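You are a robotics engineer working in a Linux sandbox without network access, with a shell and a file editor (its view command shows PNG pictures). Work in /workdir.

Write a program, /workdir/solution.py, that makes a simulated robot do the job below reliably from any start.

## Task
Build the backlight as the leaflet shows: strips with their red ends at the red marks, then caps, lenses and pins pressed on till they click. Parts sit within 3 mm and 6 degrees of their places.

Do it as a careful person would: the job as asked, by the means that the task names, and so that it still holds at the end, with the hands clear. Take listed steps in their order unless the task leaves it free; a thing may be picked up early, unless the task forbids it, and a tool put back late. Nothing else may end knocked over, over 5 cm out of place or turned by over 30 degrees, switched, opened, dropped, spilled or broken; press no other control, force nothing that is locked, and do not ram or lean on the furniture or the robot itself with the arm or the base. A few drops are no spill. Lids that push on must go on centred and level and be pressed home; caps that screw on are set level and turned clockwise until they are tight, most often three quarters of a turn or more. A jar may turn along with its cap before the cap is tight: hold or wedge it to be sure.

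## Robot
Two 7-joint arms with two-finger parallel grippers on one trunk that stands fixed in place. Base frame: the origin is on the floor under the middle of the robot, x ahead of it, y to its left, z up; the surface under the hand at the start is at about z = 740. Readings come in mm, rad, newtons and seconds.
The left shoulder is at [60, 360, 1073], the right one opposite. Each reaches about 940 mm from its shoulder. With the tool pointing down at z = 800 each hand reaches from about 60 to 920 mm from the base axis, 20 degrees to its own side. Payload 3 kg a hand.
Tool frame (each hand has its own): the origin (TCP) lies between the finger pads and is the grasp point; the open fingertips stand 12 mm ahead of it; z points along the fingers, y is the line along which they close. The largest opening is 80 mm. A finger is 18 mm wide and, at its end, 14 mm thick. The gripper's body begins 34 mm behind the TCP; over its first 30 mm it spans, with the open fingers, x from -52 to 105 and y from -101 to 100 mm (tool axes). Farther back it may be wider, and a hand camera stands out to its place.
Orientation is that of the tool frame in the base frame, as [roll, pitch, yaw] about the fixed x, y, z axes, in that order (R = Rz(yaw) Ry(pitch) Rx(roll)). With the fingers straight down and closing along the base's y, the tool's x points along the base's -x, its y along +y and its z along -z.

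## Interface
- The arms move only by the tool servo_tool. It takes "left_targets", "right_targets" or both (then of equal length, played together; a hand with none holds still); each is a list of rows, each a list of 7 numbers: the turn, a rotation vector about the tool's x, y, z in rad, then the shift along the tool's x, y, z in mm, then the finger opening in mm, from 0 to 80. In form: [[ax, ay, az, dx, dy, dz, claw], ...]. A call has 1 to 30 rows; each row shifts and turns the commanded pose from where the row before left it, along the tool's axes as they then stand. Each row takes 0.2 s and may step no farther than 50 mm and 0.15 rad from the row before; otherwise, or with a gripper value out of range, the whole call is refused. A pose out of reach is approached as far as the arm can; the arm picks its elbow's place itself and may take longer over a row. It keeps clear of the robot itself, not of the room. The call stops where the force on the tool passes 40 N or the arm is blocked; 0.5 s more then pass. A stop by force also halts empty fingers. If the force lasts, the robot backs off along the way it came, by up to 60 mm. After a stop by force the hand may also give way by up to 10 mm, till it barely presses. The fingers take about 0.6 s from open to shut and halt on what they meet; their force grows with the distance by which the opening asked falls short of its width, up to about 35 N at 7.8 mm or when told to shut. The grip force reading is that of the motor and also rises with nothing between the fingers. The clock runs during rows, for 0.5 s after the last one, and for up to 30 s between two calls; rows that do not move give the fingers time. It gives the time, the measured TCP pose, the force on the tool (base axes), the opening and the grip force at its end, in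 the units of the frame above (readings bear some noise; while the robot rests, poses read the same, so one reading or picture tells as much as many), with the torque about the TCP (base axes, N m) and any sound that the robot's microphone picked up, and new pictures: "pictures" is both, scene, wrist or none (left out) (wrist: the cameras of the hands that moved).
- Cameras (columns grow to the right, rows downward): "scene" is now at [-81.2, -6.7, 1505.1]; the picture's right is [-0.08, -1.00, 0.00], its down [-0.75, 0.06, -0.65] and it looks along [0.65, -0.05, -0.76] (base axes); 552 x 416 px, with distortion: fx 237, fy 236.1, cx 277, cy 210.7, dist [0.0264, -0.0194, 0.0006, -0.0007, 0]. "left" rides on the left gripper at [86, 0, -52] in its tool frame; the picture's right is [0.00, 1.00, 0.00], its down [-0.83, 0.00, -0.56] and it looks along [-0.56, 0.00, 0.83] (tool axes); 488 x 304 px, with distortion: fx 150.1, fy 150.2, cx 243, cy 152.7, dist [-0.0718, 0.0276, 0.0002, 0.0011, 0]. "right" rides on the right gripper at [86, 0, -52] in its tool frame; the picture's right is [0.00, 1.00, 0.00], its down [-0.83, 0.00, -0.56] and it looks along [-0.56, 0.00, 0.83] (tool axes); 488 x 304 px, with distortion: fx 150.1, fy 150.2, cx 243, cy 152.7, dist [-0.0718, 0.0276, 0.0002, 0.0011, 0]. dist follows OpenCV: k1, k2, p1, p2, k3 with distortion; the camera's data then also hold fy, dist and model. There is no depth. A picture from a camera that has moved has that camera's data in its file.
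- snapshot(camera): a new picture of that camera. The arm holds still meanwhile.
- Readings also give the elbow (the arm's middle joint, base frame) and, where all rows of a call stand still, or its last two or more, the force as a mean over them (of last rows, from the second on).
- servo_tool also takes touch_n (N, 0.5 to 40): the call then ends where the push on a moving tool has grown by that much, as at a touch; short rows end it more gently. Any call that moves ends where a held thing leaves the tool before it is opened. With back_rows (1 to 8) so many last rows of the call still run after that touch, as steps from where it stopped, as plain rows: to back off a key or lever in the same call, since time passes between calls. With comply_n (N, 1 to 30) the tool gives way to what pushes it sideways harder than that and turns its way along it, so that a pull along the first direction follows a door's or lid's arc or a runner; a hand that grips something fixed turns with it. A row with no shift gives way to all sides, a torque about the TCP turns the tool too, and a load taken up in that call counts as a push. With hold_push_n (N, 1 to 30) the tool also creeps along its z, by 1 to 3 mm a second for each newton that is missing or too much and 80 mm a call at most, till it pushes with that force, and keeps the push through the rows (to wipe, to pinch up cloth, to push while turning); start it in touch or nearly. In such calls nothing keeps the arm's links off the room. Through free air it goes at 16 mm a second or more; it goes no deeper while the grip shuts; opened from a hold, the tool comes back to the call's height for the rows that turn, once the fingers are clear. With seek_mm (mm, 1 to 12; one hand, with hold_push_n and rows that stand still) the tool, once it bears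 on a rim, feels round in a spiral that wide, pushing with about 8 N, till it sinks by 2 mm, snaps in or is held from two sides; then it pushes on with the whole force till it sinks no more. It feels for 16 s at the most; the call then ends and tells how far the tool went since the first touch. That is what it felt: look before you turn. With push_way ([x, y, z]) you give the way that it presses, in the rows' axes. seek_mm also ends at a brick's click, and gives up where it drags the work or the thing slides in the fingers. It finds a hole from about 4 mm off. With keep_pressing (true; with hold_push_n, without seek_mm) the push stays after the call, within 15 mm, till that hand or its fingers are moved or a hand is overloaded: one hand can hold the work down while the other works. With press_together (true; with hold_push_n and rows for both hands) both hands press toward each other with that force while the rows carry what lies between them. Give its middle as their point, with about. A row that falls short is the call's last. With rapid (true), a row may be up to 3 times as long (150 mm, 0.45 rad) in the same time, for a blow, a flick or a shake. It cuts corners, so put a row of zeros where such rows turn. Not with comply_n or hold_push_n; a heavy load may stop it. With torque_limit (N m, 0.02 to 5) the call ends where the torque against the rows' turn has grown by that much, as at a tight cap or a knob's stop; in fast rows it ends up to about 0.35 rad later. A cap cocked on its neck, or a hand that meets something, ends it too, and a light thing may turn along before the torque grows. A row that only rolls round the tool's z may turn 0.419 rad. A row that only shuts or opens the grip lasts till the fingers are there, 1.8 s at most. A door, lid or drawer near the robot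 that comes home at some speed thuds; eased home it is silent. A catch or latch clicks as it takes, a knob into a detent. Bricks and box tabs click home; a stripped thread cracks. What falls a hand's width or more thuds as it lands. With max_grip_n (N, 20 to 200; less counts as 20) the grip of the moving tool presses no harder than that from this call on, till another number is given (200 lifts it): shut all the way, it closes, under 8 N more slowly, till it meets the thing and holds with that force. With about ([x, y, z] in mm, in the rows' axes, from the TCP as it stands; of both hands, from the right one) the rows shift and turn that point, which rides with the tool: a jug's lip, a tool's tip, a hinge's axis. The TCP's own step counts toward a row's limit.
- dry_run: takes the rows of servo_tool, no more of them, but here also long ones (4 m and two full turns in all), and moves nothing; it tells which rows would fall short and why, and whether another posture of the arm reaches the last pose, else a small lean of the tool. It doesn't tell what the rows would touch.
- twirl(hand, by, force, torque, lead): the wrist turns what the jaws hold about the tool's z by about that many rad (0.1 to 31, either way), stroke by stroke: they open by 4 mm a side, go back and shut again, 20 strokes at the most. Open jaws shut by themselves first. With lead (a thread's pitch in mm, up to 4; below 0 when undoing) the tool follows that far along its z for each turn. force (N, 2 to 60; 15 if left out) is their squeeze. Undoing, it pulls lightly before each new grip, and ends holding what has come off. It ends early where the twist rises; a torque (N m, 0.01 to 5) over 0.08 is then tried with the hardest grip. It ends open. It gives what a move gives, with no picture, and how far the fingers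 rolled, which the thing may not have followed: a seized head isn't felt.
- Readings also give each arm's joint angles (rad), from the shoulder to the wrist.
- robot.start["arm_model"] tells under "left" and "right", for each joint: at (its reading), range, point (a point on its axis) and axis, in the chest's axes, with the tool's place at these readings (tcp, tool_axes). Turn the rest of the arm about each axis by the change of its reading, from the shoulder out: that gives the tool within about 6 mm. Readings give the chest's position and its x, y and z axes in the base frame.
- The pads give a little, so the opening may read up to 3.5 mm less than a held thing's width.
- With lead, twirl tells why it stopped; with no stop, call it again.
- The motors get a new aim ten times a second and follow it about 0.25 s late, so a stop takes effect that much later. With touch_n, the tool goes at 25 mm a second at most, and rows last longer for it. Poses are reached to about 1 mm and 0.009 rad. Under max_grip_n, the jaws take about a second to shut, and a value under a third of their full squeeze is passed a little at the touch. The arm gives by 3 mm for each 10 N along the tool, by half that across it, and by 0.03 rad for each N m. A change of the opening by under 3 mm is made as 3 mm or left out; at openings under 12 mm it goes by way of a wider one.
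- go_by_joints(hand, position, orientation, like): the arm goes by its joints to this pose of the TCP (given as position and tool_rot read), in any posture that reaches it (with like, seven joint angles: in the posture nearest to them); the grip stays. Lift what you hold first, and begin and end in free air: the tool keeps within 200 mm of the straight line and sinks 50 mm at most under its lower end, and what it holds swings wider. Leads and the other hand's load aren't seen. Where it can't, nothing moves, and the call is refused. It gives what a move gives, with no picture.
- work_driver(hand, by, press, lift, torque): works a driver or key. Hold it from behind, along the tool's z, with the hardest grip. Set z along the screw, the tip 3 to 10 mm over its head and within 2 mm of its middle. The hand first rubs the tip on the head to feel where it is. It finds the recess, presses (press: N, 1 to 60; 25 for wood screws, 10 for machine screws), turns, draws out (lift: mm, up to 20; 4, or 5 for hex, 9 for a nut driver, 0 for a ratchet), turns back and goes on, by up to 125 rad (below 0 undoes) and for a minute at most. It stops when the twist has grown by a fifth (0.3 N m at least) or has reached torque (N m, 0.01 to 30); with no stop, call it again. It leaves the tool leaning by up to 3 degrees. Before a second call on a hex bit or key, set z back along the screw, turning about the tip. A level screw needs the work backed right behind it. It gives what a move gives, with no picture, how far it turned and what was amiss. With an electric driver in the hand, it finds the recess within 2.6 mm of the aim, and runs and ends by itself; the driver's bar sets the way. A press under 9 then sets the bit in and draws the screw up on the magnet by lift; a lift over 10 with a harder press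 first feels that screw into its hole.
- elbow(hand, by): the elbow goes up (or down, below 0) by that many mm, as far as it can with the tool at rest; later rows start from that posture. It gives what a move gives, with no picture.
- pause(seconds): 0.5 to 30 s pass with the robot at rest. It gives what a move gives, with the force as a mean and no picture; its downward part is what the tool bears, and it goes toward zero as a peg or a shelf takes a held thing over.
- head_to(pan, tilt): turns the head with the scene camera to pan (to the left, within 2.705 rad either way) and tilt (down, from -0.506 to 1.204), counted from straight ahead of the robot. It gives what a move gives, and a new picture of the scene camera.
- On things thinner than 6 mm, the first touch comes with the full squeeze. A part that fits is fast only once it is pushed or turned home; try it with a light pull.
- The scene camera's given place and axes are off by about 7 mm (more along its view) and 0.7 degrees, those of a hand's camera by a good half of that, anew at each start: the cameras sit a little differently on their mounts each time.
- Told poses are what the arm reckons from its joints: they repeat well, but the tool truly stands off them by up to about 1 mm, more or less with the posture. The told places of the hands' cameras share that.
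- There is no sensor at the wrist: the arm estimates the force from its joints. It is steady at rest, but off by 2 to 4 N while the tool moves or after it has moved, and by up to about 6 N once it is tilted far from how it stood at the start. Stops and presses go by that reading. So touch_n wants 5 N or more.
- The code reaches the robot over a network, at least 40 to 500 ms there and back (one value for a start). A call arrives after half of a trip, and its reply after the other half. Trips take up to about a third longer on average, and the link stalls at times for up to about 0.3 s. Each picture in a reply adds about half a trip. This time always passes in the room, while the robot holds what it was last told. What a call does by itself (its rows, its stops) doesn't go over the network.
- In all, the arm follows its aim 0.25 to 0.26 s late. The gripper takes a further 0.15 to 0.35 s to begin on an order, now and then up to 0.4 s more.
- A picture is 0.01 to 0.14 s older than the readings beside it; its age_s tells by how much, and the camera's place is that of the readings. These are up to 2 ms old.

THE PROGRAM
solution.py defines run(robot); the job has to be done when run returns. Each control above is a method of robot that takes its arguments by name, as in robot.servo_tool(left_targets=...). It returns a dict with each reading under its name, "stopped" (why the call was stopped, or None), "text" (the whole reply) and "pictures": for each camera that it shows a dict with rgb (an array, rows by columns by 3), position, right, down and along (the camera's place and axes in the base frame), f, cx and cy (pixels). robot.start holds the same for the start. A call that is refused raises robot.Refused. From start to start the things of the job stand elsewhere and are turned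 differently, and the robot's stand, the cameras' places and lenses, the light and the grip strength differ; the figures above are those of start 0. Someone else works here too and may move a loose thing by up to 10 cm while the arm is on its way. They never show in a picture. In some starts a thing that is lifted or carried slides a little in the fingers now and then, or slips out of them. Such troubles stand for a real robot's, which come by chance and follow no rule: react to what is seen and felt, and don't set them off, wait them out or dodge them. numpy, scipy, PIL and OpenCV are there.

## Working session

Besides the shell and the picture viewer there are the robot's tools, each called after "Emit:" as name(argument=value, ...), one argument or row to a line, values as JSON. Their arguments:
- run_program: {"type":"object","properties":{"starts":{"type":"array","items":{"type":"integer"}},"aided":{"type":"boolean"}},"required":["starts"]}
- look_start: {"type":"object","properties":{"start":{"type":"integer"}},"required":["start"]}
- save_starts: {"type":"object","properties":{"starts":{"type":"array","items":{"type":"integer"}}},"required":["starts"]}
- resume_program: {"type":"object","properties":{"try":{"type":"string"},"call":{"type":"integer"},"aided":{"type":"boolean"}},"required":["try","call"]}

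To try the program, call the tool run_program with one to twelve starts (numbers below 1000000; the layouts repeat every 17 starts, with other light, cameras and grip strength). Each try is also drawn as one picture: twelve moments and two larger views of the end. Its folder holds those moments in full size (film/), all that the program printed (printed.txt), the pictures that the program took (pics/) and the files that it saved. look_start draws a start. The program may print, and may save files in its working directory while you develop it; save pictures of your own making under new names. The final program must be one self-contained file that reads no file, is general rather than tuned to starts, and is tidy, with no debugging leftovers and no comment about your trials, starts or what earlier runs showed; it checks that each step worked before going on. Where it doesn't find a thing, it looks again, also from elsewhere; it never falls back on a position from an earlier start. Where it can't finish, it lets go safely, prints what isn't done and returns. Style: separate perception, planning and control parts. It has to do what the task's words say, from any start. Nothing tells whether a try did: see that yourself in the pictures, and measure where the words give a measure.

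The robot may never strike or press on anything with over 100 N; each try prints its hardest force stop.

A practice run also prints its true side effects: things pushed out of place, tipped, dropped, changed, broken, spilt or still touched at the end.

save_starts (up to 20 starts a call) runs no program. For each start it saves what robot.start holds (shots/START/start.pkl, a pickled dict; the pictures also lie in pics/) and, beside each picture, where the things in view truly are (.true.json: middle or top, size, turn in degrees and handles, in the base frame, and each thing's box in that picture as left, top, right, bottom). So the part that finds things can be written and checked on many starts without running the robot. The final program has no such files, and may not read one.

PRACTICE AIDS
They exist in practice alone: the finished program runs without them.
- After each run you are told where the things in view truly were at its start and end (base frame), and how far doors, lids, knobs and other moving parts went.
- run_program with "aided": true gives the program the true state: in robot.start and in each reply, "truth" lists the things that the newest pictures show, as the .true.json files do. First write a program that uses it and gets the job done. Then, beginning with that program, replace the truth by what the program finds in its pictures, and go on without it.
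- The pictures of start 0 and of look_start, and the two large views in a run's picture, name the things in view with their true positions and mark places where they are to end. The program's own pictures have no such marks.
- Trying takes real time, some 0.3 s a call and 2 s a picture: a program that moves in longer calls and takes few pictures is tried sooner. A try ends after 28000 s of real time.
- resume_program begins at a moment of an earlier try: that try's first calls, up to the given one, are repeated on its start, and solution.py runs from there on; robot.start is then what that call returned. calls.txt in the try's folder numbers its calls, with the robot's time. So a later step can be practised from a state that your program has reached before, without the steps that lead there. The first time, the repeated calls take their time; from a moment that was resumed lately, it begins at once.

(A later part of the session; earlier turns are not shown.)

Emit:
run_program(
  starts=[35,37,38,40,41,47,48,50,39,43,45,49],
  aided=true,
)

```text
start 35: the program ran to its end; ended at 1003 s after 421 calls; force stops 1, the hardest at 40 N; side effects: none; picture: runs/017_start35/film.png
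truly, at the start (base frame, mm): backlight chassis middle [501.0, -53.0, 750.0], turned 11.0 degrees; diode strip middle [673.0, -222.0, 762.0], turned 0.0 degrees; diode strip middle [673.0, -272.0, 762.0], turned 0.0 degrees; diode strip middle [673.0, -322.0, 762.0], turned 0.0 degrees; retaining cap middle [780.0, -390.0, 745.0], turned -160.0 degrees; retaining cap middle [739.0, -506.0, 745.0], turned -44.0 degrees; retaining cap middle [676.0, -381.0, 757.0], turned -91.0 degrees; retaining cap middle [551.0, -495.0, 745.0], turned 125.0 degrees; retaining cap middle [499.0, -395.0, 745.0], turned -49.0 degrees; retaining cap middle [593.0, -547.0, 745.0], turned -174.0 degrees; diode lens middle [815.0, 360.0, 744.0], turned -74.0 degrees; diode lens middle [756.0, 177.0, 756.0], turned -124.0 degrees; diode lens middle [658.0, 426.0, 744.0], turned -85.0 degrees; diode lens middle [718.0, 203.0, 756.0], turned -124.0 degrees; diode lens middle [696.0, 130.0, 749.0], turned 142.0 degrees; diode lens middle [704.0, 263.0, 756.0], turned -124.0 degrees
truly, at the end (base frame, mm): backlight chassis middle [500.0, -51.0, 750.0], turned 11.0 degrees; diode strip middle [489.0, 7.0, 755.0], turned 11.0 degrees; diode strip middle [500.0, -51.0, 755.0], turned 11.0 degrees; diode strip middle [512.0, -110.0, 755.0], turned 11.0 degrees; retaining cap middle [621.0, 34.0, 759.0], turned -43.0 degrees; retaining cap middle [396.0, -133.0, 759.0], turned 47.0 degrees; retaining cap middle [644.0, -84.0, 759.0], turned -101.0 degrees; retaining cap middle [373.0, -15.0, 759.0], turned 167.0 degrees; retaining cap middle [633.0, -25.0, 759.0], turned -50.0 degrees; retaining cap middle [384.0, -74.0, 759.0], turned -66.0 degrees; diode lens middle [422.0, -66.0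, 757.0], turned -88.0 degrees; diode lens middle [590.0, -95.0, 757.0], turned 161.0 degrees; diode lens middle [410.0, -8.0, 757.0], turned 126.0 degrees; diode lens middle [433.0, -125.0, 757.0], turned 110.0 degrees; diode lens middle [567.0, 23.0, 757.0], turned -123.0 degrees; diode lens middle [489.0, 7.0, 757.0], turned 108.0 degrees
[18|70] the right camera's views of the chassis don't agree.
[389|919] no loose pin is in sight.
[421|1003] The backlight is built.
[421|1003] wall 2644 calls 421

start 37: the program ran to its end; ended at 1420 s after 535 calls; force stops 1, the hardest at 40 N; side effects: wj lens on the floor; picture: runs/017_start37/film.png
truly, at the start (base frame, mm): backlight chassis middle [607.0, 89.0, 750.0], turned -87.0 degrees; diode strip middle [673.0, -122.0, 762.0], turned 0.0 degrees; diode strip middle [673.0, -172.0, 762.0], turned 0.0 degrees; diode strip middle [673.0, -222.0, 762.0], turned 0.0 degrees; retaining cap middle [612.0, -320.0, 757.0], turned 69.0 degrees; retaining cap middle [570.0, -339.0, 757.0], turned 123.0 degrees; retaining cap middle [702.0, -288.0, 745.0], turned 49.0 degrees; retaining cap middle [523.0, -375.0, 745.0], turned 45.0 degrees; diode lens middle [800.0, 455.0, 744.0], turned 155.0 degrees; diode lens middle [747.0, 370.0, 756.0], turned -90.0 degrees; diode lens middle [781.0, 237.0, 744.0], turned 87.0 degrees; diode lens middle [691.0, 461.0, 744.0], turned 90.0 degrees; diode lens middle [701.0, 370.0, 756.0], turned -90.0 degrees; diode lens middle [701.0, 328.0, 756.0], turned -90.0 degrees; diode lens middle [522.0, 376.0, 744.0], turned 33.0 degrees; diode lens middle [642.0, 376.0, 756.0], turned 31.0 degrees
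truly, at the end (base frame, mm): backlight chassis middle [610.0, 87.0, 750.0], turned -88.0 degrees; diode strip middle [550.0, 85.0, 755.0], turned -88.0 degrees; diode strip middle [610.0, 87.0, 755.0], turned -88.0 degrees; diode strip middle [670.0, 89.0, 755.0], turned -88.0 degrees; retaining cap middle [605.0, 205.0, 759.0], turned 139.0 degrees; retaining cap middle [545.0, 203.0, 759.0], turned 60.0 degrees; retaining cap middle [555.0, -50.0, 759.0], turned 60.0 degrees; retaining cap middle [615.0, -48.0, 759.0], turned 107.0 degrees; retaining cap middle [675.0, -45.0, 759.0], turned 50.0 degrees; retaining cap middle [665.0, 207.0, 759.0], turned -65.0 degrees; diode lens middle [550.0, 85.0, 757.0], turned 154.0 degrees; diode lens middle [553.0, 5.0, 757.0], turned -132.0 degrees; diode lens middle [670.0, 89.0, 757.0], turned 87.0 degrees; diode lens middle [607.0, 167.0, 757.0], turned 62.0 degrees; diode lens middle [673.0, 9.0, 757.0], turned -151.0 degrees; diode lens middle [667.0, 169.0, 757.0], turned -90.0 degrees
[307|640] the left hand lost its load.
[325|699] a lens is not where it was.
[349|782] a lens is not where it was.
[364|842] a lens is not where it was.
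[390|931] the left arm finds no way.
[406|987] the left arm finds no way.
[448|1074] the left arm finds no way.
[459|1100] no loose lens is in sight.
[473|1176] the left arm finds no way.
[488|1235] the left arm finds no way.
[498|1260] no loose lens is in sight.
[509|1304] no loose lens is in sight.
[520|1368] no loose lens is in sight.
[534|1401] no loose lens is in sight.
[535|1420] Not done: lens at (-80, -60), pin at (-40, 30), pin at (40, -30)
[535|1420] wall 3628 calls 535

start 38: the program ran to its end; ended at 1577 s after 641 calls; force stops 0; side effects: none; picture: runs/017_start38/film.png
truly, at the start (base frame, mm): backlight chassis middle [641.0, -55.0, 750.0], turned -96.0 degrees; diode strip middle [759.0, -277.0, 762.0], turned -3.0 degrees; diode strip middle [756.0, -326.0, 762.0], turned -3.0 degrees; diode strip middle [754.0, -376.0, 762.0], turned -3.0 degrees; retaining cap middle [710.0, -454.0, 757.0], turned -90.0 degrees; retaining cap middle [648.0, -458.0, 757.0], turned -77.0 degrees; retaining cap middle [598.0, -505.0, 745.0], turned -82.0 degrees; diode lens middle [731.0, 262.0, 756.0], turned 22.0 degrees; diode lens middle [751.0, 220.0, 756.0], turned -90.0 degrees; diode lens middle [751.0, 178.0, 756.0], turned -90.0 degrees; diode lens middle [655.0, 342.0, 744.0], turned 80.0 degrees; diode lens middle [705.0, 220.0, 756.0], turned -90.0 degrees; diode lens middle [688.0, 181.0, 756.0], turned 127.0 degrees; support pin middle [507.0, 190.0, 746.0], turned 108.0 degrees; support pin middle [485.0, 110.0, 746.0], turned -25.0 degrees; lens holder middle [728.0, 220.0, 746.0], turned -90.0 degrees
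truly, at the end (base frame, mm): backlight chassis middle [546.0, -16.0, 750.0], turned -119.0 degrees; diode strip middle [494.0, 13.0, 755.0], turned -119.0 degrees; diode strip middle [547.0, -16.0, 755.0], turned -119.0 degrees; diode strip middle [598.0, -45.0, 755.0], turned -119.0 degrees; retaining cap middle [428.0, -105.0, 759.0], turned -122.0 degrees; retaining cap middle [480.0, -134.0, 759.0], turned 15.0 degrees; retaining cap middle [551.0, 116.0, 759.0], turned -78.0 degrees; retaining cap middle [533.0, -164.0, 759.0], turned 146.0 degrees; retaining cap middle [604.0, 87.0, 759.0], turned -98.0 degrees; retaining cap middle [656.0, 57.0, 759.0], turned -119.0 degrees; diode lens middle [507.0, -86.0, 757.0], turned -157.0 degrees; diode lens middle [455.0, -56.0, 757.0], turned -8.0 degrees; diode lens middle [598.0, -45.0, 757.0], turned -154.0 degrees; diode lens middle [494.0, 13.0, 757.0], turned 178.0 degrees; diode lens middle [533.0, 83.0, 757.0], turned -113.0 degrees; diode lens middle [586.0, 54.0, 757.0], turned -114.0 degrees
[412|884] the left hand lost its load.
[428|944] a pin is not where it was.
[443|1002] a pin is not where it was.
[458|1058] a pin is not where it was.
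[531|1234] the pin did not click.
[559|1327] the fingers met something on their way down.
[581|1405] the place for the pin is not free.
[641|1576] The backlight is built.
[641|1576] wall 4322 calls 641

start 40: the program ran to its end; ended at 966 s after 453 calls; force stops 2, the hardest at 45 N; side effects: none; picture: runs/017_start40/film.png
truly, at the start (base frame, mm): backlight chassis middle [570.0, -6.0, 750.0], turned -28.0 degrees; diode strip middle [661.0, -217.0, 762.0], turned 2.0 degrees; diode strip middle [663.0, -267.0, 762.0], turned 2.0 degrees; diode strip middle [664.0, -317.0, 762.0], turned 2.0 degrees; retaining cap middle [681.0, -411.0, 757.0], turned 95.0 degrees; retaining cap middle [641.0, -386.0, 757.0], turned -81.0 degrees; retaining cap middle [773.0, -410.0, 745.0], turned -158.0 degrees; retaining cap middle [555.0, -381.0, 745.0], turned -51.0 degrees; retaining cap middle [509.0, -473.0, 745.0], turned 121.0 degrees; diode lens middle [796.0, 302.0, 744.0], turned -43.0 degrees; diode lens middle [815.0, 237.0, 744.0], turned -47.0 degrees; diode lens middle [799.0, 369.0, 744.0], turned 139.0 degrees; diode lens middle [701.0, 270.0, 756.0], turned -90.0 degrees; diode lens middle [701.0, 228.0, 756.0], turned -90.0 degrees; diode lens middle [622.0, 404.0, 744.0], turned 61.0 degrees; diode lens middle [655.0, 270.0, 756.0], turned -90.0 degrees
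truly, at the end (base frame, mm): backlight chassis middle [571.0, -3.0, 750.0], turned -27.0 degrees; diode strip middle [598.0, 51.0, 755.0], turned -27.0 degrees; diode strip middle [570.0, -3.0, 755.0], turned -27.0 degrees; diode strip middle [543.0, -56.0, 755.0], turned -27.0 degrees; retaining cap middle [718.0, -11.0, 759.0], turned 17.0 degrees; retaining cap middle [438.0, -2.0, 759.0], turned 154.0 degrees; retaining cap middle [493.0, 105.0, 759.0], turned -55.0 degrees; retaining cap middle [690.0, -65.0, 759.0], turned 133.0 degrees; retaining cap middle [466.0, 52.0, 759.0], turned -49.0 degrees; retaining cap middle [663.0, -118.0, 759.0], turned 77.0 degrees; diode lens middle [499.0, 34.0, 757.0], turned 160.0 degrees; diode lens middle [614.0, -93.0, 757.0], turned 2.0 degrees; diode lens middle [543.0, -56.0, 757.0], turned 178.0 degrees; diode lens middle [527.0, 87.0, 757.0], turned 3.0 degrees; diode lens middle [642.0, -39.0, 757.0], turned -135.0 degrees; diode lens middle [669.0, 14.0, 757.0], turned -90.0 degrees
[304|618] the lens did not click.
[453|966] The backlight is built.
[453|966] wall 2663 calls 453

start 41: the program ran to its end; ended at 746 s after 341 calls; force stops 0; side effects: none; picture: runs/017_start41/film.png
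truly, at the start (base frame, mm): backlight chassis middle [532.0, -157.0, 750.0], turned 174.0 degrees; diode strip middle [720.0, -326.0, 762.0], turned -1.0 degrees; diode strip middle [719.0, -376.0, 762.0], turned -1.0 degrees; diode strip middle [718.0, -426.0, 762.0], turned -1.0 degrees; retaining cap middle [776.0, -504.0, 745.0], turned 76.0 degrees; retaining cap middle [672.0, -480.0, 757.0], turned -92.0 degrees; retaining cap middle [656.0, -527.0, 757.0], turned 124.0 degrees; retaining cap middle [531.0, -484.0, 745.0], turned -86.0 degrees; retaining cap middle [527.0, -570.0, 745.0], turned -66.0 degrees; diode lens middle [819.0, 230.0, 744.0], turned 129.0 degrees; diode lens middle [734.0, 216.0, 756.0], turned 18.0 degrees; diode lens middle [748.0, 15.0, 744.0], turned -62.0 degrees; diode lens middle [681.0, 293.0, 744.0], turned -52.0 degrees; diode lens middle [692.0, 196.0, 756.0], turned -92.0 degrees; diode lens middle [691.0, 154.0, 756.0], turned -92.0 degrees; diode lens middle [666.0, 247.0, 756.0], turned -168.0 degrees
truly, at the end (base frame, mm): backlight chassis middle [534.0, -160.0, 750.0], turned 172.0 degrees; diode strip middle [541.0, -101.0, 755.0], turned 172.0 degrees; diode strip middle [534.0, -160.0, 755.0], turned 172.0 degrees; diode strip middle [525.0, -220.0, 755.0], turned 172.0 degrees; retaining cap middle [400.0, -142.0, 759.0], turned -165.0 degrees; retaining cap middle [392.0, -202.0, 759.0], turned 12.0 degrees; retaining cap middle [658.0, -117.0, 759.0], turned -90.0 degrees; retaining cap middle [643.0, -235.0, 759.0], turned 92.0 degrees; retaining cap middle [650.0, -176.0, 759.0], turned -163.0 degrees; retaining cap middle [408.0, -83.0, 759.0], turned 30.0 degrees; diode lens middle [605.0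, -230.0, 757.0], turned 143.0 degrees; diode lens middle [613.0, -171.0, 757.0], turned 109.0 degrees; diode lens middle [621.0, -111.0, 757.0], turned -167.0 degrees; diode lens middle [446.0, -209.0, 757.0], turned -99.0 degrees; diode lens middle [455.0, -150.0, 757.0], turned -138.0 degrees; diode lens middle [534.0, -160.0, 757.0], turned -122.0 degrees
[341|746] The backlight is built.
[341|746] wall 1988 calls 341

start 47: the program ran to its end; ended at 1332 s after 569 calls; force stops 2, the hardest at 40 N; side effects: none; picture: runs/017_start47/film.png
truly, at the start (base frame, mm): backlight chassis middle [619.0, -9.0, 750.0], turned -93.0 degrees; diode strip middle [673.0, -221.0, 762.0], turned 1.0 degrees; diode strip middle [674.0, -271.0, 762.0], turned 1.0 degrees; diode strip middle [674.0, -321.0, 762.0], turned 1.0 degrees; retaining cap middle [850.0, -342.0, 745.0], turned 48.0 degrees; retaining cap middle [772.0, -366.0, 745.0], turned 120.0 degrees; retaining cap middle [507.0, -369.0, 745.0], turned 114.0 degrees; retaining cap middle [477.0, -415.0, 745.0], turned -33.0 degrees; diode lens middle [808.0, 371.0, 744.0], turned 24.0 degrees; diode lens middle [780.0, 173.0, 744.0], turned 18.0 degrees; diode lens middle [797.0, 213.0, 744.0], turned -106.0 degrees; diode lens middle [769.0, 428.0, 744.0], turned -131.0 degrees; diode lens middle [701.0, 270.0, 756.0], turned -90.0 degrees; diode lens middle [723.0, 176.0, 744.0], turned -95.0 degrees; diode lens middle [555.0, 249.0, 744.0], turned -135.0 degrees; diode lens middle [655.0, 270.0, 756.0], turned -90.0 degrees
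truly, at the end (base frame, mm): backlight chassis middle [617.0, -9.0, 750.0], turned -93.0 degrees; diode strip middle [557.0, -5.0, 755.0], turned -93.0 degrees; diode strip middle [616.0, -9.0, 755.0], turned -93.0 degrees; diode strip middle [677.0, -12.0, 755.0], turned -93.0 degrees; retaining cap middle [564.0, 113.0, 759.0], turned 29.0 degrees; retaining cap middle [609.0, -143.0, 759.0], turned 62.0 degrees; retaining cap middle [624.0, 109.0, 759.0], turned 103.0 degrees; retaining cap middle [669.0, -147.0, 759.0], turned 34.0 degrees; retaining cap middle [549.0, -140.0, 759.0], turned 162.0 degrees; retaining cap middle [683.0, 106.0, 759.0], turned -116.0 degrees; diode lens middle [552.0, -85.0, 757.0], turned 175.0 degrees; diode lens middle [673.0, -92.0, 757.0], turned 18.0 degrees; diode lens middle [616.0, -9.0, 757.0], turned -61.0 degrees; diode lens middle [557.0, -5.0, 757.0], turned -131.0 degrees; diode lens middle [612.0, -89.0, 757.0], turned 150.0 degrees; diode lens middle [561.0, 75.0, 757.0], turned -72.0 degrees
[440|925] no loose pin is in sight.
[484|1019] no loose pin is in sight.
[495|1067] no loose pin is in sight.
[508|1118] no loose pin is in sight.
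[510|1122] the right arm finds no way.
[525|1176] no loose pin is in sight.
[539|1228] no loose pin is in sight.
[553|1277] no loose pin is in sight.
[566|1326] no loose pin is in sight.
[569|1332] Not done: pin at (40, -30)
[569|1332] wall 3454 calls 569

start 48: the program ran to its end; ended at 1276 s after 496 calls; force stops 0; side effects: none; picture: runs/017_start48/film.png
truly, at the start (base frame, mm): backlight chassis middle [694.0, -2.0, 750.0], turned -170.0 degrees; diode strip middle [689.0, -201.0, 762.0], turned 0.0 degrees; diode strip middle [689.0, -251.0, 762.0], turned 0.0 degrees; diode strip middle [688.0, -301.0, 762.0], turned 0.0 degrees; retaining cap middle [504.0, -367.0, 745.0], turned -1.0 degrees; retaining cap middle [579.0, -508.0, 745.0], turned -121.0 degrees; diode lens middle [846.0, 304.0, 756.0], turned 82.0 degrees; diode lens middle [824.0, 161.0, 744.0], turned -98.0 degrees; diode lens middle [887.0, 367.0, 744.0], turned -127.0 degrees; diode lens middle [801.0, 270.0, 756.0], turned -90.0 degrees; diode lens middle [802.0, 195.0, 749.0], turned -1.0 degrees; diode lens middle [763.0, 423.0, 744.0], turned -125.0 degrees; diode lens middle [745.0, 279.0, 756.0], turned -33.0 degrees; diode lens middle [764.0, 214.0, 756.0], turned -138.0 degrees; support pin middle [631.0, 395.0, 746.0], turned 1.0 degrees; support pin middle [561.0, 227.0, 746.0], turned -27.0 degrees
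truly, at the end (base frame, mm): backlight chassis middle [698.0, -5.0, 750.0], turned -169.0 degrees; diode strip middle [686.0, 53.0, 755.0], turned -169.0 degrees; diode strip middle [699.0, -5.0, 755.0], turned -169.0 degrees; diode strip middle [710.0, -63.0, 755.0], turned -169.0 degrees; retaining cap middle [802.0, 77.0, 759.0], turned -32.0 degrees; retaining cap middle [814.0, 18.0, 759.0], turned 46.0 degrees; retaining cap middle [826.0, -41.0, 759.0], turned 87.0 degrees; retaining cap middle [554.0, 27.0, 759.0], turned -103.0 degrees; retaining cap middle [566.0, -31.0, 759.0], turned 5.0 degrees; retaining cap middle [578.0, -90.0, 759.0], turned 84.0 degrees; diode lens middle [620.0, -21.0, 757.0], turned 53.0 degrees; diode lens middle [777.0, 11.0, 757.0], turned 37.0 degrees; diode lens middle [686.0, 53.0, 757.0], turned -114.0 degrees; diode lens middle [710.0, -63.0, 757.0], turned -111.0 degrees; diode lens middle [765.0, 69.0, 757.0], turned 45.0 degrees; diode lens middle [788.0, -48.0, 757.0], turned -151.0 degrees
[496|1276] The backlight is built.
[496|1276] wall 3425 calls 496

start 50: the program ran to its end; ended at 953 s after 301 calls; force stops 0; side effects: none; picture: runs/017_start50/film.png
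truly, at the start (base frame, mm): backlight chassis middle [713.0, -3.0, 750.0], turned -94.0 degrees; diode strip middle [673.0, -222.0, 762.0], turned 0.0 degrees; diode strip middle [673.0, -272.0, 762.0], turned 0.0 degrees; diode strip middle [673.0, -322.0, 762.0], turned 0.0 degrees; retaining cap middle [644.0, -377.0, 757.0], turned -85.0 degrees; retaining cap middle [648.0, -417.0, 757.0], turned -85.0 degrees; retaining cap middle [569.0, -373.0, 745.0], turned -40.0 degrees; retaining cap middle [618.0, -466.0, 745.0], turned -15.0 degrees; diode lens middle [676.0, 415.0, 744.0], turned -90.0 degrees; diode lens middle [859.0, 208.0, 744.0], turned -82.0 degrees; diode lens middle [821.0, 216.0, 744.0], turned -102.0 degrees; diode lens middle [741.0, 331.0, 756.0], turned -2.0 degrees; diode lens middle [701.0, 270.0, 756.0], turned -90.0 degrees; diode lens middle [699.0, 202.0, 749.0], turned 0.0 degrees; diode lens middle [607.0, 311.0, 756.0], turned 83.0 degrees; diode lens middle [655.0, 270.0, 756.0], turned -90.0 degrees
truly, at the end (base frame, mm): backlight chassis middle [716.0, -6.0, 750.0], turned -93.0 degrees; diode strip middle [656.0, -3.0, 755.0], turned -93.0 degrees; diode strip middle [715.0, -6.0, 755.0], turned -93.0 degrees; diode strip middle [775.0, -9.0, 755.0], turned -93.0 degrees; retaining cap middle [648.0, -137.0, 759.0], turned 12.0 degrees; retaining cap middle [662.0, 115.0, 759.0], turned -87.0 degrees; retaining cap middle [569.0, -373.0, 745.0], turned -40.0 degrees; retaining cap middle [722.0, 112.0, 759.0], turned -36.0 degrees; diode lens middle [676.0, 415.0, 744.0], turned -90.0 degrees; diode lens middle [821.0, 216.0, 744.0], turned -102.0 degrees; diode lens middle [741.0, 331.0, 756.0], turned -2.0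 degrees; diode lens middle [701.0, 270.0, 756.0], turned -90.0 degrees; diode lens middle [699.0, 202.0, 749.0], turned 0.0 degrees; diode lens middle [607.0, 311.0, 756.0], turned 83.0 degrees; diode lens middle [655.0, 270.0, 756.0], turned -90.0 degrees; diode lens middle [655.0, 228.0, 756.0], turned -90.0 degrees
[138|350] the right hand lost its load.
[154|409] a cap is not where it was.
[185|502] a cap is not where it was.
[200|563] a cap is not where it was.
[216|624] a cap is not where it was.
[234|688] a cap is not where it was.
[249|750] a cap is not where it was.
[265|816] a cap is not where it was.
[281|879] a cap is not where it was.
[297|942] a cap is not where it was.
[301|952] Not done: cap at (-118, 60), lens at (-80, -60), lens at (0, -60), lens at (80, -60), lens at (-80, 0), lens a
[301|952] wall 2368 calls 301

start 39: the program ran to its end; ended at 1901 s after 721 calls; force stops 0; side effects: none; picture: runs/017_start39/film.png
truly, at the start (base frame, mm): backlight chassis middle [614.0, -8.0, 750.0], turned -93.0 degrees; diode strip middle [731.0, -236.0, 762.0], turned 0.0 degrees; diode strip middle [731.0, -286.0, 762.0], turned 0.0 degrees; diode strip middle [731.0, -336.0, 762.0], turned 0.0 degrees; retaining cap middle [830.0, -478.0, 745.0], turned 90.0 degrees; retaining cap middle [557.0, -383.0, 757.0], turned -162.0 degrees; retaining cap middle [786.0, -482.0, 745.0], turned 99.0 degrees; retaining cap middle [494.0, -384.0, 757.0], turned -96.0 degrees; retaining cap middle [613.0, -514.0, 745.0], turned -142.0 degrees; diode lens middle [804.0, 295.0, 744.0], turned -111.0 degrees; diode lens middle [742.0, 299.0, 756.0], turned -91.0 degrees; diode lens middle [758.0, 23.0, 744.0], turned -90.0 degrees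; diode lens middle [697.0, 342.0, 756.0], turned -91.0 degrees; diode lens middle [696.0, 300.0, 756.0], turned -91.0 degrees; diode lens middle [683.0, 238.0, 756.0], turned 58.0 degrees; diode lens middle [651.0, 343.0, 756.0], turned -91.0 degrees
truly, at the end (base frame, mm): backlight chassis middle [616.0, -8.0, 750.0], turned -94.0 degrees; diode strip middle [557.0, -4.0, 755.0], turned -94.0 degrees; diode strip middle [616.0, -9.0, 755.0], turned -94.0 degrees; diode strip middle [676.0, -12.0, 755.0], turned -94.0 degrees; retaining cap middle [684.0, 106.0, 759.0], turned 173.0 degrees; retaining cap middle [564.0, 113.0, 759.0], turned -57.0 degrees; retaining cap middle [624.0, 109.0, 759.0], turned -164.0 degrees; retaining cap middle [548.0, -139.0, 759.0], turned 151.0 degrees; retaining cap middle [608.0, -143.0, 759.0], turned -142.0 degrees; diode lens middle [611.0, -89.0, 757.0], turned -111.0 degrees; diode lens middle [621.0, 71.0, 757.0], turned -92.0 degrees; diode lens middle [676.0, -12.0, 757.0], turned -89.0 degrees; diode lens middle [562.0, 76.0, 757.0], turned -33.0 degrees; diode lens middle [557.0, -4.0, 757.0], turned 163.0 degrees; diode lens middle [552.0, -84.0, 757.0], turned -69.0 degrees; diode lens middle [616.0, -9.0, 757.0], turned -151.0 degrees
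[74|231] DROPPED cap [155.  88.].
[167|427] the fingers met something on their way down.
[184|482] the fingers met something on their way down.
[266|683] DROPPED lens [-22.  29.].
[319|798] DROPPED lens [-149.  -30.].
[371|910] DROPPED lens [-156.   30.].
[560|1375] DROPPED pin [-148.   30.].
[641|1616] no loose pin is in sight.
[655|1669] no loose pin is in sight.
[674|1736] no loose pin is in sight.
[692|1799] no loose pin is in sight.
[706|1849] no loose pin is in sight.
[721|1901] Not done: pin at (-40, 30)
[721|1901] wall 5026 calls 721

start 43: the program ran to its end; ended at 1950 s after 699 calls; force stops 0; side effects: none; picture: runs/017_start43/film.png
truly, at the start (base frame, mm): backlight chassis middle [608.0, -80.0, 750.0], turned 2.0 degrees; diode strip middle [552.0, -246.0, 762.0], turned 3.0 degrees; diode strip middle [555.0, -296.0, 762.0], turned 3.0 degrees; diode strip middle [557.0, -346.0, 762.0], turned 3.0 degrees; retaining cap middle [794.0, -422.0, 757.0], turned -69.0 degrees; retaining cap middle [748.0, -409.0, 757.0], turned -118.0 degrees; retaining cap middle [540.0, -561.0, 745.0], turned -18.0 degrees; retaining cap middle [514.0, -433.0, 745.0], turned -12.0 degrees; diode lens middle [764.0, 347.0, 744.0], turned -152.0 degrees; diode lens middle [747.0, 220.0, 756.0], turned -90.0 degrees; diode lens middle [737.0, 110.0, 744.0], turned -56.0 degrees; diode lens middle [701.0, 262.0, 756.0], turned -90.0 degrees; diode lens middle [701.0, 220.0, 756.0], turned -90.0 degrees; diode lens middle [723.0, 163.0, 756.0], turned -121.0 degrees; diode lens middle [796.0, 181.0, 744.0], turned -94.0 degrees; diode lens middle [655.0, 220.0, 756.0], turned -90.0 degrees
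truly, at the end (base frame, mm): backlight chassis middle [609.0, -79.0, 750.0], turned 2.0 degrees; diode strip middle [607.0, -19.0, 755.0], turned 2.0 degrees; diode strip middle [608.0, -79.0, 755.0], turned 2.0 degrees; diode strip middle [610.0, -139.0, 755.0], turned 2.0 degrees; retaining cap middle [746.0, -135.0, 759.0], turned -8.0 degrees; retaining cap middle [491.0, -83.0, 759.0], turned 83.0 degrees; retaining cap middle [744.0, -75.0, 759.0], turned -146.0 degrees; retaining cap middle [489.0, -23.0, 759.0], turned 27.0 degrees; retaining cap middle [493.0, -143.0, 759.0], turned 115.0 degrees; retaining cap middle [742.0, -15.0, 759.0], turned 88.0 degrees; diode lens middle [610.0, -139.0, 757.0], turned 120.0 degrees; diode lens middle [688.0, -76.0, 757.0], turned -135.0 degrees; diode lens middle [527.0, -22.0, 757.0], turned -40.0 degrees; diode lens middle [530.0, -141.0, 757.0], turned 62.0 degrees; diode lens middle [607.0, -19.0, 757.0], turned -89.0 degrees; diode lens middle [687.0, -17.0, 757.0], turned -121.0 degrees
[80|247] DROPPED cap [-22.  33.].
[149|402] the right hand lost its load.
[166|465] a cap is not where it was.
[268|721] DROPPED lens [ -5. -78.].
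[335|869] DROPPED lens [-60.  43.].
[386|995] DROPPED lens [-156.   88.].
[451|1195] a lens is not where it was.
[506|1374] a lens is not where it was.
[528|1461] a lens is not where it was.
[547|1531] a lens is not where it was.
[635|1781] DROPPED pin [-22.  24.].
[699|1950] Not done: pin at (-40, 30)
[699|1950] clock cap
[699|1950] wall 5057 calls 699

start 45: the program ran to its end; ended at 1913 s after 780 calls; force stops 0; side effects: none; picture: runs/017_start45/film.png
truly, at the start (base frame, mm): backlight chassis middle [636.0, -151.0, 750.0], turned 173.0 degrees; diode strip middle [662.0, -314.0, 762.0], turned 3.0 degrees; diode strip middle [665.0, -364.0, 762.0], turned 3.0 degrees; diode strip middle [667.0, -414.0, 762.0], turned 3.0 degrees; retaining cap middle [711.0, -580.0, 745.0], turned 1.0 degrees; retaining cap middle [770.0, -489.0, 745.0], turned -142.0 degrees; retaining cap middle [706.0, -610.0, 745.0], turned 16.0 degrees; diode lens middle [815.0, 257.0, 756.0], turned -100.0 degrees; diode lens middle [805.0, 218.0, 756.0], turned -79.0 degrees; diode lens middle [714.0, 93.0, 744.0], turned -90.0 degrees; diode lens middle [752.0, 251.0, 756.0], turned -79.0 degrees; diode lens middle [757.0, 160.0, 756.0], turned -133.0 degrees; diode lens middle [762.0, 11.0, 744.0], turned -23.0 degrees; diode lens middle [707.0, 242.0, 756.0], turned -79.0 degrees; diode lens middle [714.0, 201.0, 756.0], turned -79.0 degrees; diode lens middle [707.0, 33.0, 744.0], turned 176.0 degrees
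truly, at the end (base frame, mm): backlight chassis middle [683.0, -97.0, 750.0], turned 105.0 degrees; diode strip middle [741.0, -82.0, 755.0], turned 105.0 degrees; diode strip middle [683.0, -97.0, 755.0], turned 105.0 degrees; diode strip middle [625.0, -113.0, 755.0], turned 105.0 degrees; retaining cap middle [713.0, -211.0, 759.0], turned 140.0 degrees; retaining cap middle [655.0, -226.0, 759.0], turned -126.0 degrees; retaining cap middle [649.0, 34.0, 759.0], turned 64.0 degrees; retaining cap middle [707.0, 49.0, 759.0], turned 6.0 degrees; retaining cap middle [771.0, -196.0, 759.0], turned -43.0 degrees; retaining cap middle [591.0, 18.0, 759.0], turned -133.0 degrees; diode lens middle [663.0, -20.0, 757.0], turned -51.0 degrees; diode lens middle [683.0, -97.0, 757.0], turned 152.0 degrees; diode lens middle [605.0, -35.0, 757.0], turned 128.0 degrees; diode lens middle [762.0, -159.0, 757.0], turned 50.0 degrees; diode lens middle [741.0, -82.0, 757.0], turned 145.0 degrees; diode lens middle [703.0, -175.0, 757.0], turned -92.0 degrees
[40|160] the right hand lost its load.
[100|300] DROPPED cap [-22.  24.].
[214|482] the cap did not click.
[352|775] DROPPED lens [151.  88.].
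[400|897] DROPPED lens [151. -30.].
[451|1014] DROPPED lens [144.  30.].
[669|1628] DROPPED pin [157.  88.].
[780|1913] Not done: pin at (-40, 30)
[780|1913] clock cap
[780|1913] wall 5270 calls 780

start 49: the program ran to its end; ended at 1592 s after 648 calls; force stops 1, the hardest at 40 N; side effects: none; picture: runs/017_start49/film.png
truly, at the start (base frame, mm): backlight chassis middle [612.0, 7.0, 750.0], turned -91.0 degrees; diode strip middle [693.0, -229.0, 762.0], turned -2.0 degrees; diode strip middle [691.0, -279.0, 762.0], turned -2.0 degrees; diode strip middle [689.0, -329.0, 762.0], turned -2.0 degrees; retaining cap middle [719.0, -396.0, 757.0], turned -86.0 degrees; retaining cap middle [815.0, -485.0, 745.0], turned -98.0 degrees; retaining cap middle [674.0, -399.0, 757.0], turned -86.0 degrees; retaining cap middle [779.0, -423.0, 745.0], turned -147.0 degrees; retaining cap middle [501.0, -400.0, 745.0], turned -80.0 degrees; diode lens middle [747.0, 270.0, 756.0], turned -90.0 degrees; diode lens middle [793.0, 198.0, 744.0], turned -104.0 degrees; diode lens middle [701.0, 312.0, 756.0], turned -90.0 degrees; diode lens middle [701.0, 270.0, 756.0], turned -90.0 degrees; diode lens middle [701.0, 228.0, 756.0], turned -90.0 degrees; diode lens middle [693.0, 404.0, 744.0], turned -153.0 degrees; diode lens middle [604.0, 292.0, 756.0], turned -121.0 degrees
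truly, at the end (base frame, mm): backlight chassis middle [614.0, 6.0, 750.0], turned -91.0 degrees; diode strip middle [554.0, 8.0, 755.0], turned -91.0 degrees; diode strip middle [615.0, 6.0, 755.0], turned -91.0 degrees; diode strip middle [674.0, 5.0, 755.0], turned -91.0 degrees; retaining cap middle [672.0, -130.0, 759.0], turned -87.0 degrees; retaining cap middle [677.0, 123.0, 759.0], turned -126.0 degrees; retaining cap middle [552.0, -127.0, 759.0], turned -114.0 degrees; retaining cap middle [557.0, 126.0, 759.0], turned 50.0 degrees; retaining cap middle [617.0, 124.0, 759.0], turned 62.0 degrees; retaining cap middle [612.0, -128.0, 759.0], turned -111.0 degrees; diode lens middle [556.0, 88.0, 757.0], turned 77.0 degrees; diode lens middle [676.0, 85.0, 757.0], turned -89.0 degrees; diode lens middle [554.0, 8.0, 757.0], turned 60.0 degrees; diode lens middle [673.0, -75.0, 757.0], turned -151.0 degrees; diode lens middle [615.0, 6.0, 757.0], turned -88.0 degrees; diode lens middle [674.0, 5.0, 757.0], turned -90.0 degrees
[79|238] DROPPED cap [155.  30.].
[220|531] DROPPED lens [-22.  31.].
[287|666] DROPPED lens [-22.  27.].
[333|783] DROPPED lens [-42.  16.].
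[535|1300] DROPPED pin [144. -88.].
[648|1592] The backlight is built.
[648|1592] wall 4352 calls 648
```

```bash
cd /workdir; cat dev/show.sh; cat dev/lib.py | head -120; grep -n 'SURVEY' runs/017_start38/detail.txt runs/017_start45/detail.txt | cut -c1-260
```

```text
#!/bin/bash
# show.sh run from to [all]
awk -F'[][|]' -v a=$2 -v b=$3 '$2>=a && $2<=b' /workdir/runs/$1/detail.txt | sed 's/stops so far: [0-9]*, the hardest at [0-9]* N//; s/array//g; s/  */ /g' | if [ -z "$4" ]; then grep -v '^\[[0-9|.]*\] >'; else cat; fi | cut -c1-${W:-170}
import glob,pickle,json,sys,time
_src=''.join(open(f).read() for f in sorted(glob.glob('/workdir/src/*.py')))
open('/tmp/_all.py','w').write(_src)
sys.path.insert(0,'/tmp')
from _all import *
import _all; sys.modules['solmod']=_all
np.set_printoptions(precision=2, suppress=True, linewidth=170)
def mkview(r,h,optics): return View(r['pictures'][h],optics,Frame(r[h+'_position'],Rotation.from_euler('xyz',r[h+'_tool_rot']).as_matrix()),r[h+'_opening'])
def truth(s):
    things={}
    for c in ('scene','left','right'):
        for t in json.load(open(f'/workdir/shots/{s}/pics/000_{c}.true.json'))['things']: things[(t['name'],tuple(t['centre']))]=t
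    return list(things.values())
def draw(view,items,k=3,crop=None):
    im=cv2.resize(view.rgb.clip(0,255).astype(np.uint8),None,fx=k,fy=k,interpolation=cv2.INTER_CUBIC)
    for j,(frame,of) in enumerate(items):
        o=of(frame.inverse()(view.camera.origin)); P=frame(o.points)
        if not len(P): continue
        vis,found,n,off=view.find_edges(P,o,frame.axes,2); px=view.project(P)
        for p,a,b,d in zip(px,vis,found,off):
            if a: cv2.circle(im,tuple(((p+.5)*k*16).astype(int).tolist()),16,(0,255,0) if b and abs(d)<.7 else (255,0,255),-1,cv2.LINE_AA,4)
    if crop is not None:
        c=view.project(crop[0]); r=crop[1]
        im=cv2.getRectSubPix(im,(int(2*r*k),int(2*r*k)),tuple(((c+.5)*k).tolist()))
    return im
def sheet(ims,cols,path='/workdir/v/a.png'):
    H=max(i.shape[0] for i in ims);W=max(i.shape[1] for i in ims)
    ims=[cv2.copyMakeBorder(i,0,H-i.shape[0],0,W-i.shape[1],0) for i in ims]
    while len(ims)%cols: ims.append(ims[0]*0)
    cv2.imwrite(path,np.vstack([np.hstack(ims[i:i+cols]) for i in range(0,len(ims),cols)])[...,::-1])
def loadlog(run):
    L=pickle.load(open(glob.glob(f'/workdir/runs/{run}*/log.pkl')[0],'rb'))
    for n,k,q in L:
        for p in q['pictures'].values():
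            if isinstance(p['rgb'],bytes): p['rgb']=cv2.imdecode(np.frombuffer(p['rgb'],np.uint8),1)
    return L

def views(L,optics):
    out={}; last=None
    for i,(n,k,q) in enumerate(L):
        if 'clock' in q: last=q
        for h in ('left','right'):
            if h in q['pictures']: out[i,h]=mkview({**last,'pictures':q['pictures']},h,optics[h])
    return out
from scipy.optimize import least_squares
def dims(V,model,par,sig={},reaches=(3,2,1.5,1.5)):
    """model(p,view)->[(frame,outline)] with a point count that is stable under small changes"""
    names=list(par); x=np.array([par[n] for n in names],float); x0=x.copy(); S=np.array([sig.get(n,3.) for n in names])
    for reach in reaches:
        J=[];M=[];G=[]
        for v in V:
            items=model(dict(zip(names,x)),v); alts=[model(dict(zip(names,x+1e-4*e)),v) for e in np.eye(len(x))]
            for j,(f,o) in enumerate(items):
                if not len(o.points) or any(len(a[j][1].points)!=len(o.points) for a in alts): continue
                P=f(o.points); vis,found,n,off=v.find_edges(P,o,f.axes,reach); b=v.project(P)
                J.append(np.array([((v.project(a[j][0](a[j][1].points))-b)*n).sum(1)*1e4 for a in alts]).T[found]); M.append(off[found])
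        J=np.vstack(J);M=np.concatenate(M); d=np.zeros(len(x))
        for sc in (1.5,.8,.4,.4):
            w=1/(1+((M-J@d)/sc)**2)/.25; H=(J.T*w)@J+np.diag(1/S**2); d=np.linalg.solve(H,(J.T*w)@M-(x-x0)/S**2)
        x=x+d
    sd=np.sqrt(np.diag(np.linalg.inv(H)))
    print(' '.join(f'{n}={a:.2f}±{b:.2f}' for n,a,b in zip(names,x,sd)),'n',len(M),'med',np.median(abs(M-J@d)).round(2))
    return dict(zip(names,x))

def recal(run):
    """optics, scene after the calibration of a run of the whole job"""
    import os
    c=f'/tmp/cal_{run}.pkl'
    L=loadlog(run)
    if os.path.exists(c): return (L,*pickle.load(open(c,'rb')))
    import re
    D=open(f'/workdir/runs/{run}/detail.txt').read()
    m=re.findall(r'\[(\d+)\|[\d.]+\] SURVEY table ([\d.]+)',D); n,table=int(m[1][0]),float(m[1][1])
    O={h:Optics() for h in ('left','right')}; V=views(L[:n+1],O); V={k:v for k,v in V.items() if k[0]>0}
    by={h:[v for (i,s),v in V.items() if s==h] for h in O}
    for h in O: balance_colours(by[h][:4],740)
    sc=Scene(); sc.furniture=find_furniture(by['left'][:4]+by['right'][:4],740); sc.table=table
    for h in O: calibrate(by[h],Frame.level((*sc.chassis.origin[:2],table),sc.chassis.yaw))
    sc.survey(by['left']+by['right'])
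    pickle.dump((O,sc),open(c,'wb')); return L,O,sc

def state(run,n):
    """the job as it stood at the last ADVANCE up to call n"""
    import io
    S=pickle.load(open(f'/workdir/runs/{run}/states.pkl','rb')); k=max(x for x in S if x<=n)
    class U(pickle.Unpickler):
        def persistent_load(s,i): return None if i=='robot' else {'cap':CAP,'lens':LENS,'pin':PIN}[i]
    return U(io.BytesIO(S[k])).load()
def rawlog(run): return pickle.load(open(f'/workdir/runs/{run}/log.pkl','rb'))
def viewat(L,i,job):
    q=dict(L[i][2]); last=next(x[2] for x in L[i::-1] if 'clock' in x[2])
    h=next(h for h in ('left','right') if h in q['pictures']); p=dict(q['pictures'][h]); p['rgb']=cv2.imdecode(np.frombuffer(p['rgb'],np.uint8),1) if isinstance(p['rgb'],bytes) else p['rgb']
    return mkview({**last,'pictures':{h:p}},h,job.arms[h].optics)
def crop(view,point,r,k,marks=()):
    im=cv2.resize((view.rgb*view.optics.gain).clip(0,255).astype(np.uint8),None,fx=k,fy=k,interpolation=cv2.INTER_CUBIC)
    for P in marks:
        for p in view.project(np.reshape(P,(-1,3))): cv2.circle(im,tuple(((p+.5)*k*16).astype(int).tolist()),14,(255,0,255),-1,cv2.LINE_AA,4)
    return cv2.getRectSubPix(im,(int(2*r*k),int(2*r*k)),tuple(((view.project(point)+.5)*k).tolist()))
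runs/017_start38/detail.txt:1:[10|27.0] SURVEY 740.0 {'cha': (644, -61, -96), 'lea': (920, -20, 4), 'hol': (728, 217, 0), 'boa': (716, -477, 0), 'rac': (764, -332, 177)} strips 3 {'cap': 6, 'lens': 9, 'pin': 2}
runs/017_start38/detail.txt:3:[26|89.9] SURVEY 740.3 {'cha': (641, -55, -96), 'lea': (920, -12, 4), 'hol': (728, 221, 0), 'boa': (710, -475, 0), 'rac': (757, -327, 177)} strips 3 {'cap': 6, 'lens': 9, 'pin': 3} pin[ 642.4 -489.1  758.8] t90 y83 q0.63
runs/017_start38/detail.txt:245:[424|914.6] SURVEY 740.3 {'cha': (639, -56, -95), 'lea': (920, -12, 4), 'hol': (731, 220, 0), 'boa': (710, -474, 0), 'rac': (755, -327, 177)} strips 0 {'cap': 0, 'lens': 0, 'pin': 2} pin[ 646.5 -478.3  762.8] t0 y0 q0.61
runs/017_start38/detail.txt:250:[439|973.4] SURVEY 740.3 {'cha': (639, -56, -95), 'lea': (920, -16, 4), 'hol': (731, 220, 0), 'boa': (710, -474, 0), 'rac': (757, -327, 177)} strips 0 {'cap': 0, 'lens': 0, 'pin': 2}
runs/017_start38/detail.txt:255:[454|1029.4] SURVEY 740.3 {'cha': (639, -56, -95), 'lea': (920, -16, 4), 'hol': (731, 219, 0), 'boa': (710, -474, 0), 'rac': (755, -327, 177)} strips 0 {'cap': 0, 'lens': 0, 'pin': 2}
runs/017_start38/detail.txt:260:[471|1087.7] SURVEY 740.3 {'cha': (639, -56, -95), 'lea': (920, -12, 4), 'hol': (731, 220, 0), 'boa': (710, -474, 0), 'rac': (755, -327, 177)} strips 0 {'cap': 0, 'lens': 0, 'pin': 2} pin[ 659.1 -369.6  764.8] t90 y89 q0.67
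runs/017_start38/detail.txt:301:[546|1267.5] SURVEY 740.3 {'cha': (634, -73, -95), 'lea': (920, -12, 4), 'hol': (732, 219, 1), 'boa': (710, -474, 0), 'rac': (756, -327, 177)} strips 0 {'cap': 0, 'lens': 0, 'pin': 1} pin[613.1 -94.7 750.3] t90 y63 q0.80
runs/017_start38/detail.txt:314:[572|1357.9] SURVEY 740.3 {'cha': (642, -66, -95), 'lea': (920, -16, 4), 'hol': (732, 218, 1), 'boa': (710, -474, 0), 'rac': (756, -327, 177)} strips 0 {'cap': 0, 'lens': 0, 'pin': 2} pin[617.4 -69.7 750.3] t90 y167 q0.80 pin[ 6
runs/017_start38/detail.txt:323:[593|1436.9] SURVEY 740.3 {'cha': (546, -16, -119), 'lea': (924, -16, 4), 'hol': (732, 219, 1), 'boa': (710, -475, 0), 'rac': (755, -327, 176)} strips 0 {'cap': 0, 'lens': 4, 'pin': 0}
runs/017_start45/detail.txt:1:[10|25.7] SURVEY 740.0 {'cha': (637, -150, 173), 'lea': (880, -140, -2), 'hol': (737, 206, 10), 'boa': (668, -499, 0), 'rac': (665, -363, 3)} strips 3 {'cap': 6, 'lens': 9, 'pin': 2}
runs/017_start45/detail.txt:3:[24|84.4] SURVEY 740.2 {'cha': (635, -152, 173), 'lea': (880, -140, -2), 'hol': (736, 205, 11), 'boa': (667, -506, 0), 'rac': (664, -365, 3)} strips 3 {'cap': 6, 'lens': 9, 'pin': 2}
runs/017_start45/detail.txt:19:[52|190.5] SURVEY 740.2 {'cha': (635, -152, 173), 'lea': (880, -140, -2), 'hol': (736, 204, 11), 'boa': (668, -506, 0), 'rac': (665, -365, 3)} strips 2 {'cap': 6, 'lens': 9, 'pin': 3} pin[ 573.9 -313.5  764.7] t90 y-76 q0.57
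runs/017_start45/detail.txt:57:[112|329.9] SURVEY 740.2 {'cha': (635, -152, 173), 'lea': (876, -144, -2), 'hol': (736, 205, 11), 'boa': (668, -506, 0), 'rac': (664, -365, 3)} strips 0 {'cap': 5, 'lens': 9, 'pin': 5} cap[ 661.  -173.7  749.2] t0 y0 q0.95 pin[ 5
runs/017_start45/detail.txt:101:[226|510.4] SURVEY 740.2 {'cha': (637, -156, 174), 'lea': (880, -140, -2), 'hol': (736, 204, 11), 'boa': (668, -506, 0), 'rac': (664, -365, 3)} strips 0 {'cap': 3, 'lens': 9, 'pin': 5} cap[514.  -49.7 749.2] t0 y0 q0.95 cap[ 662
runs/017_start45/detail.txt:178:[365|805.7] SURVEY 740.2 {'cha': (637, -156, 174), 'lea': (880, -140, -2), 'hol': (736, 204, 11), 'boa': (668, -506, 0), 'rac': (665, -365, 3)} strips 0 {'cap': 0, 'lens': 8, 'pin': 2} lens[ 477.6 -227.8  747.8] t0 y0 q0.76
runs/017_start45/detail.txt:203:[413|925.4] SURVEY 740.2 {'cha': (637, -156, 174), 'lea': (880, -140, -2), 'hol': (736, 205, 11), 'boa': (668, -506, 0), 'rac': (664, -365, 3)} strips 0 {'cap': 0, 'lens': 6, 'pin': 3} lens[ 492.1 -112.3  747.8] t0 y0 q0.95 lens
runs/017_start45/detail.txt:229:[464|1043.9] SURVEY 740.2 {'cha': (636, -156, 174), 'lea': (880, -140, -2), 'hol': (736, 205, 11), 'boa': (668, -506, 0), 'rac': (664, -365, 3)} strips 0 {'cap': 0, 'lens': 4, 'pin': 2} lens[ 492.9 -113.   747.8] t0 y0 q0.89 len
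runs/017_start45/detail.txt:366:[684|1661.2] SURVEY 740.2 {'cha': (636, -156, 174), 'lea': (880, -136, -2), 'hol': (734, 204, 10), 'boa': (668, -506, 0), 'rac': (664, -364, 3)} strips 0 {'cap': 0, 'lens': 0, 'pin': 3} pin[ 473.3 -229.1  754.2] t0 y0 q0.75 pin[
```

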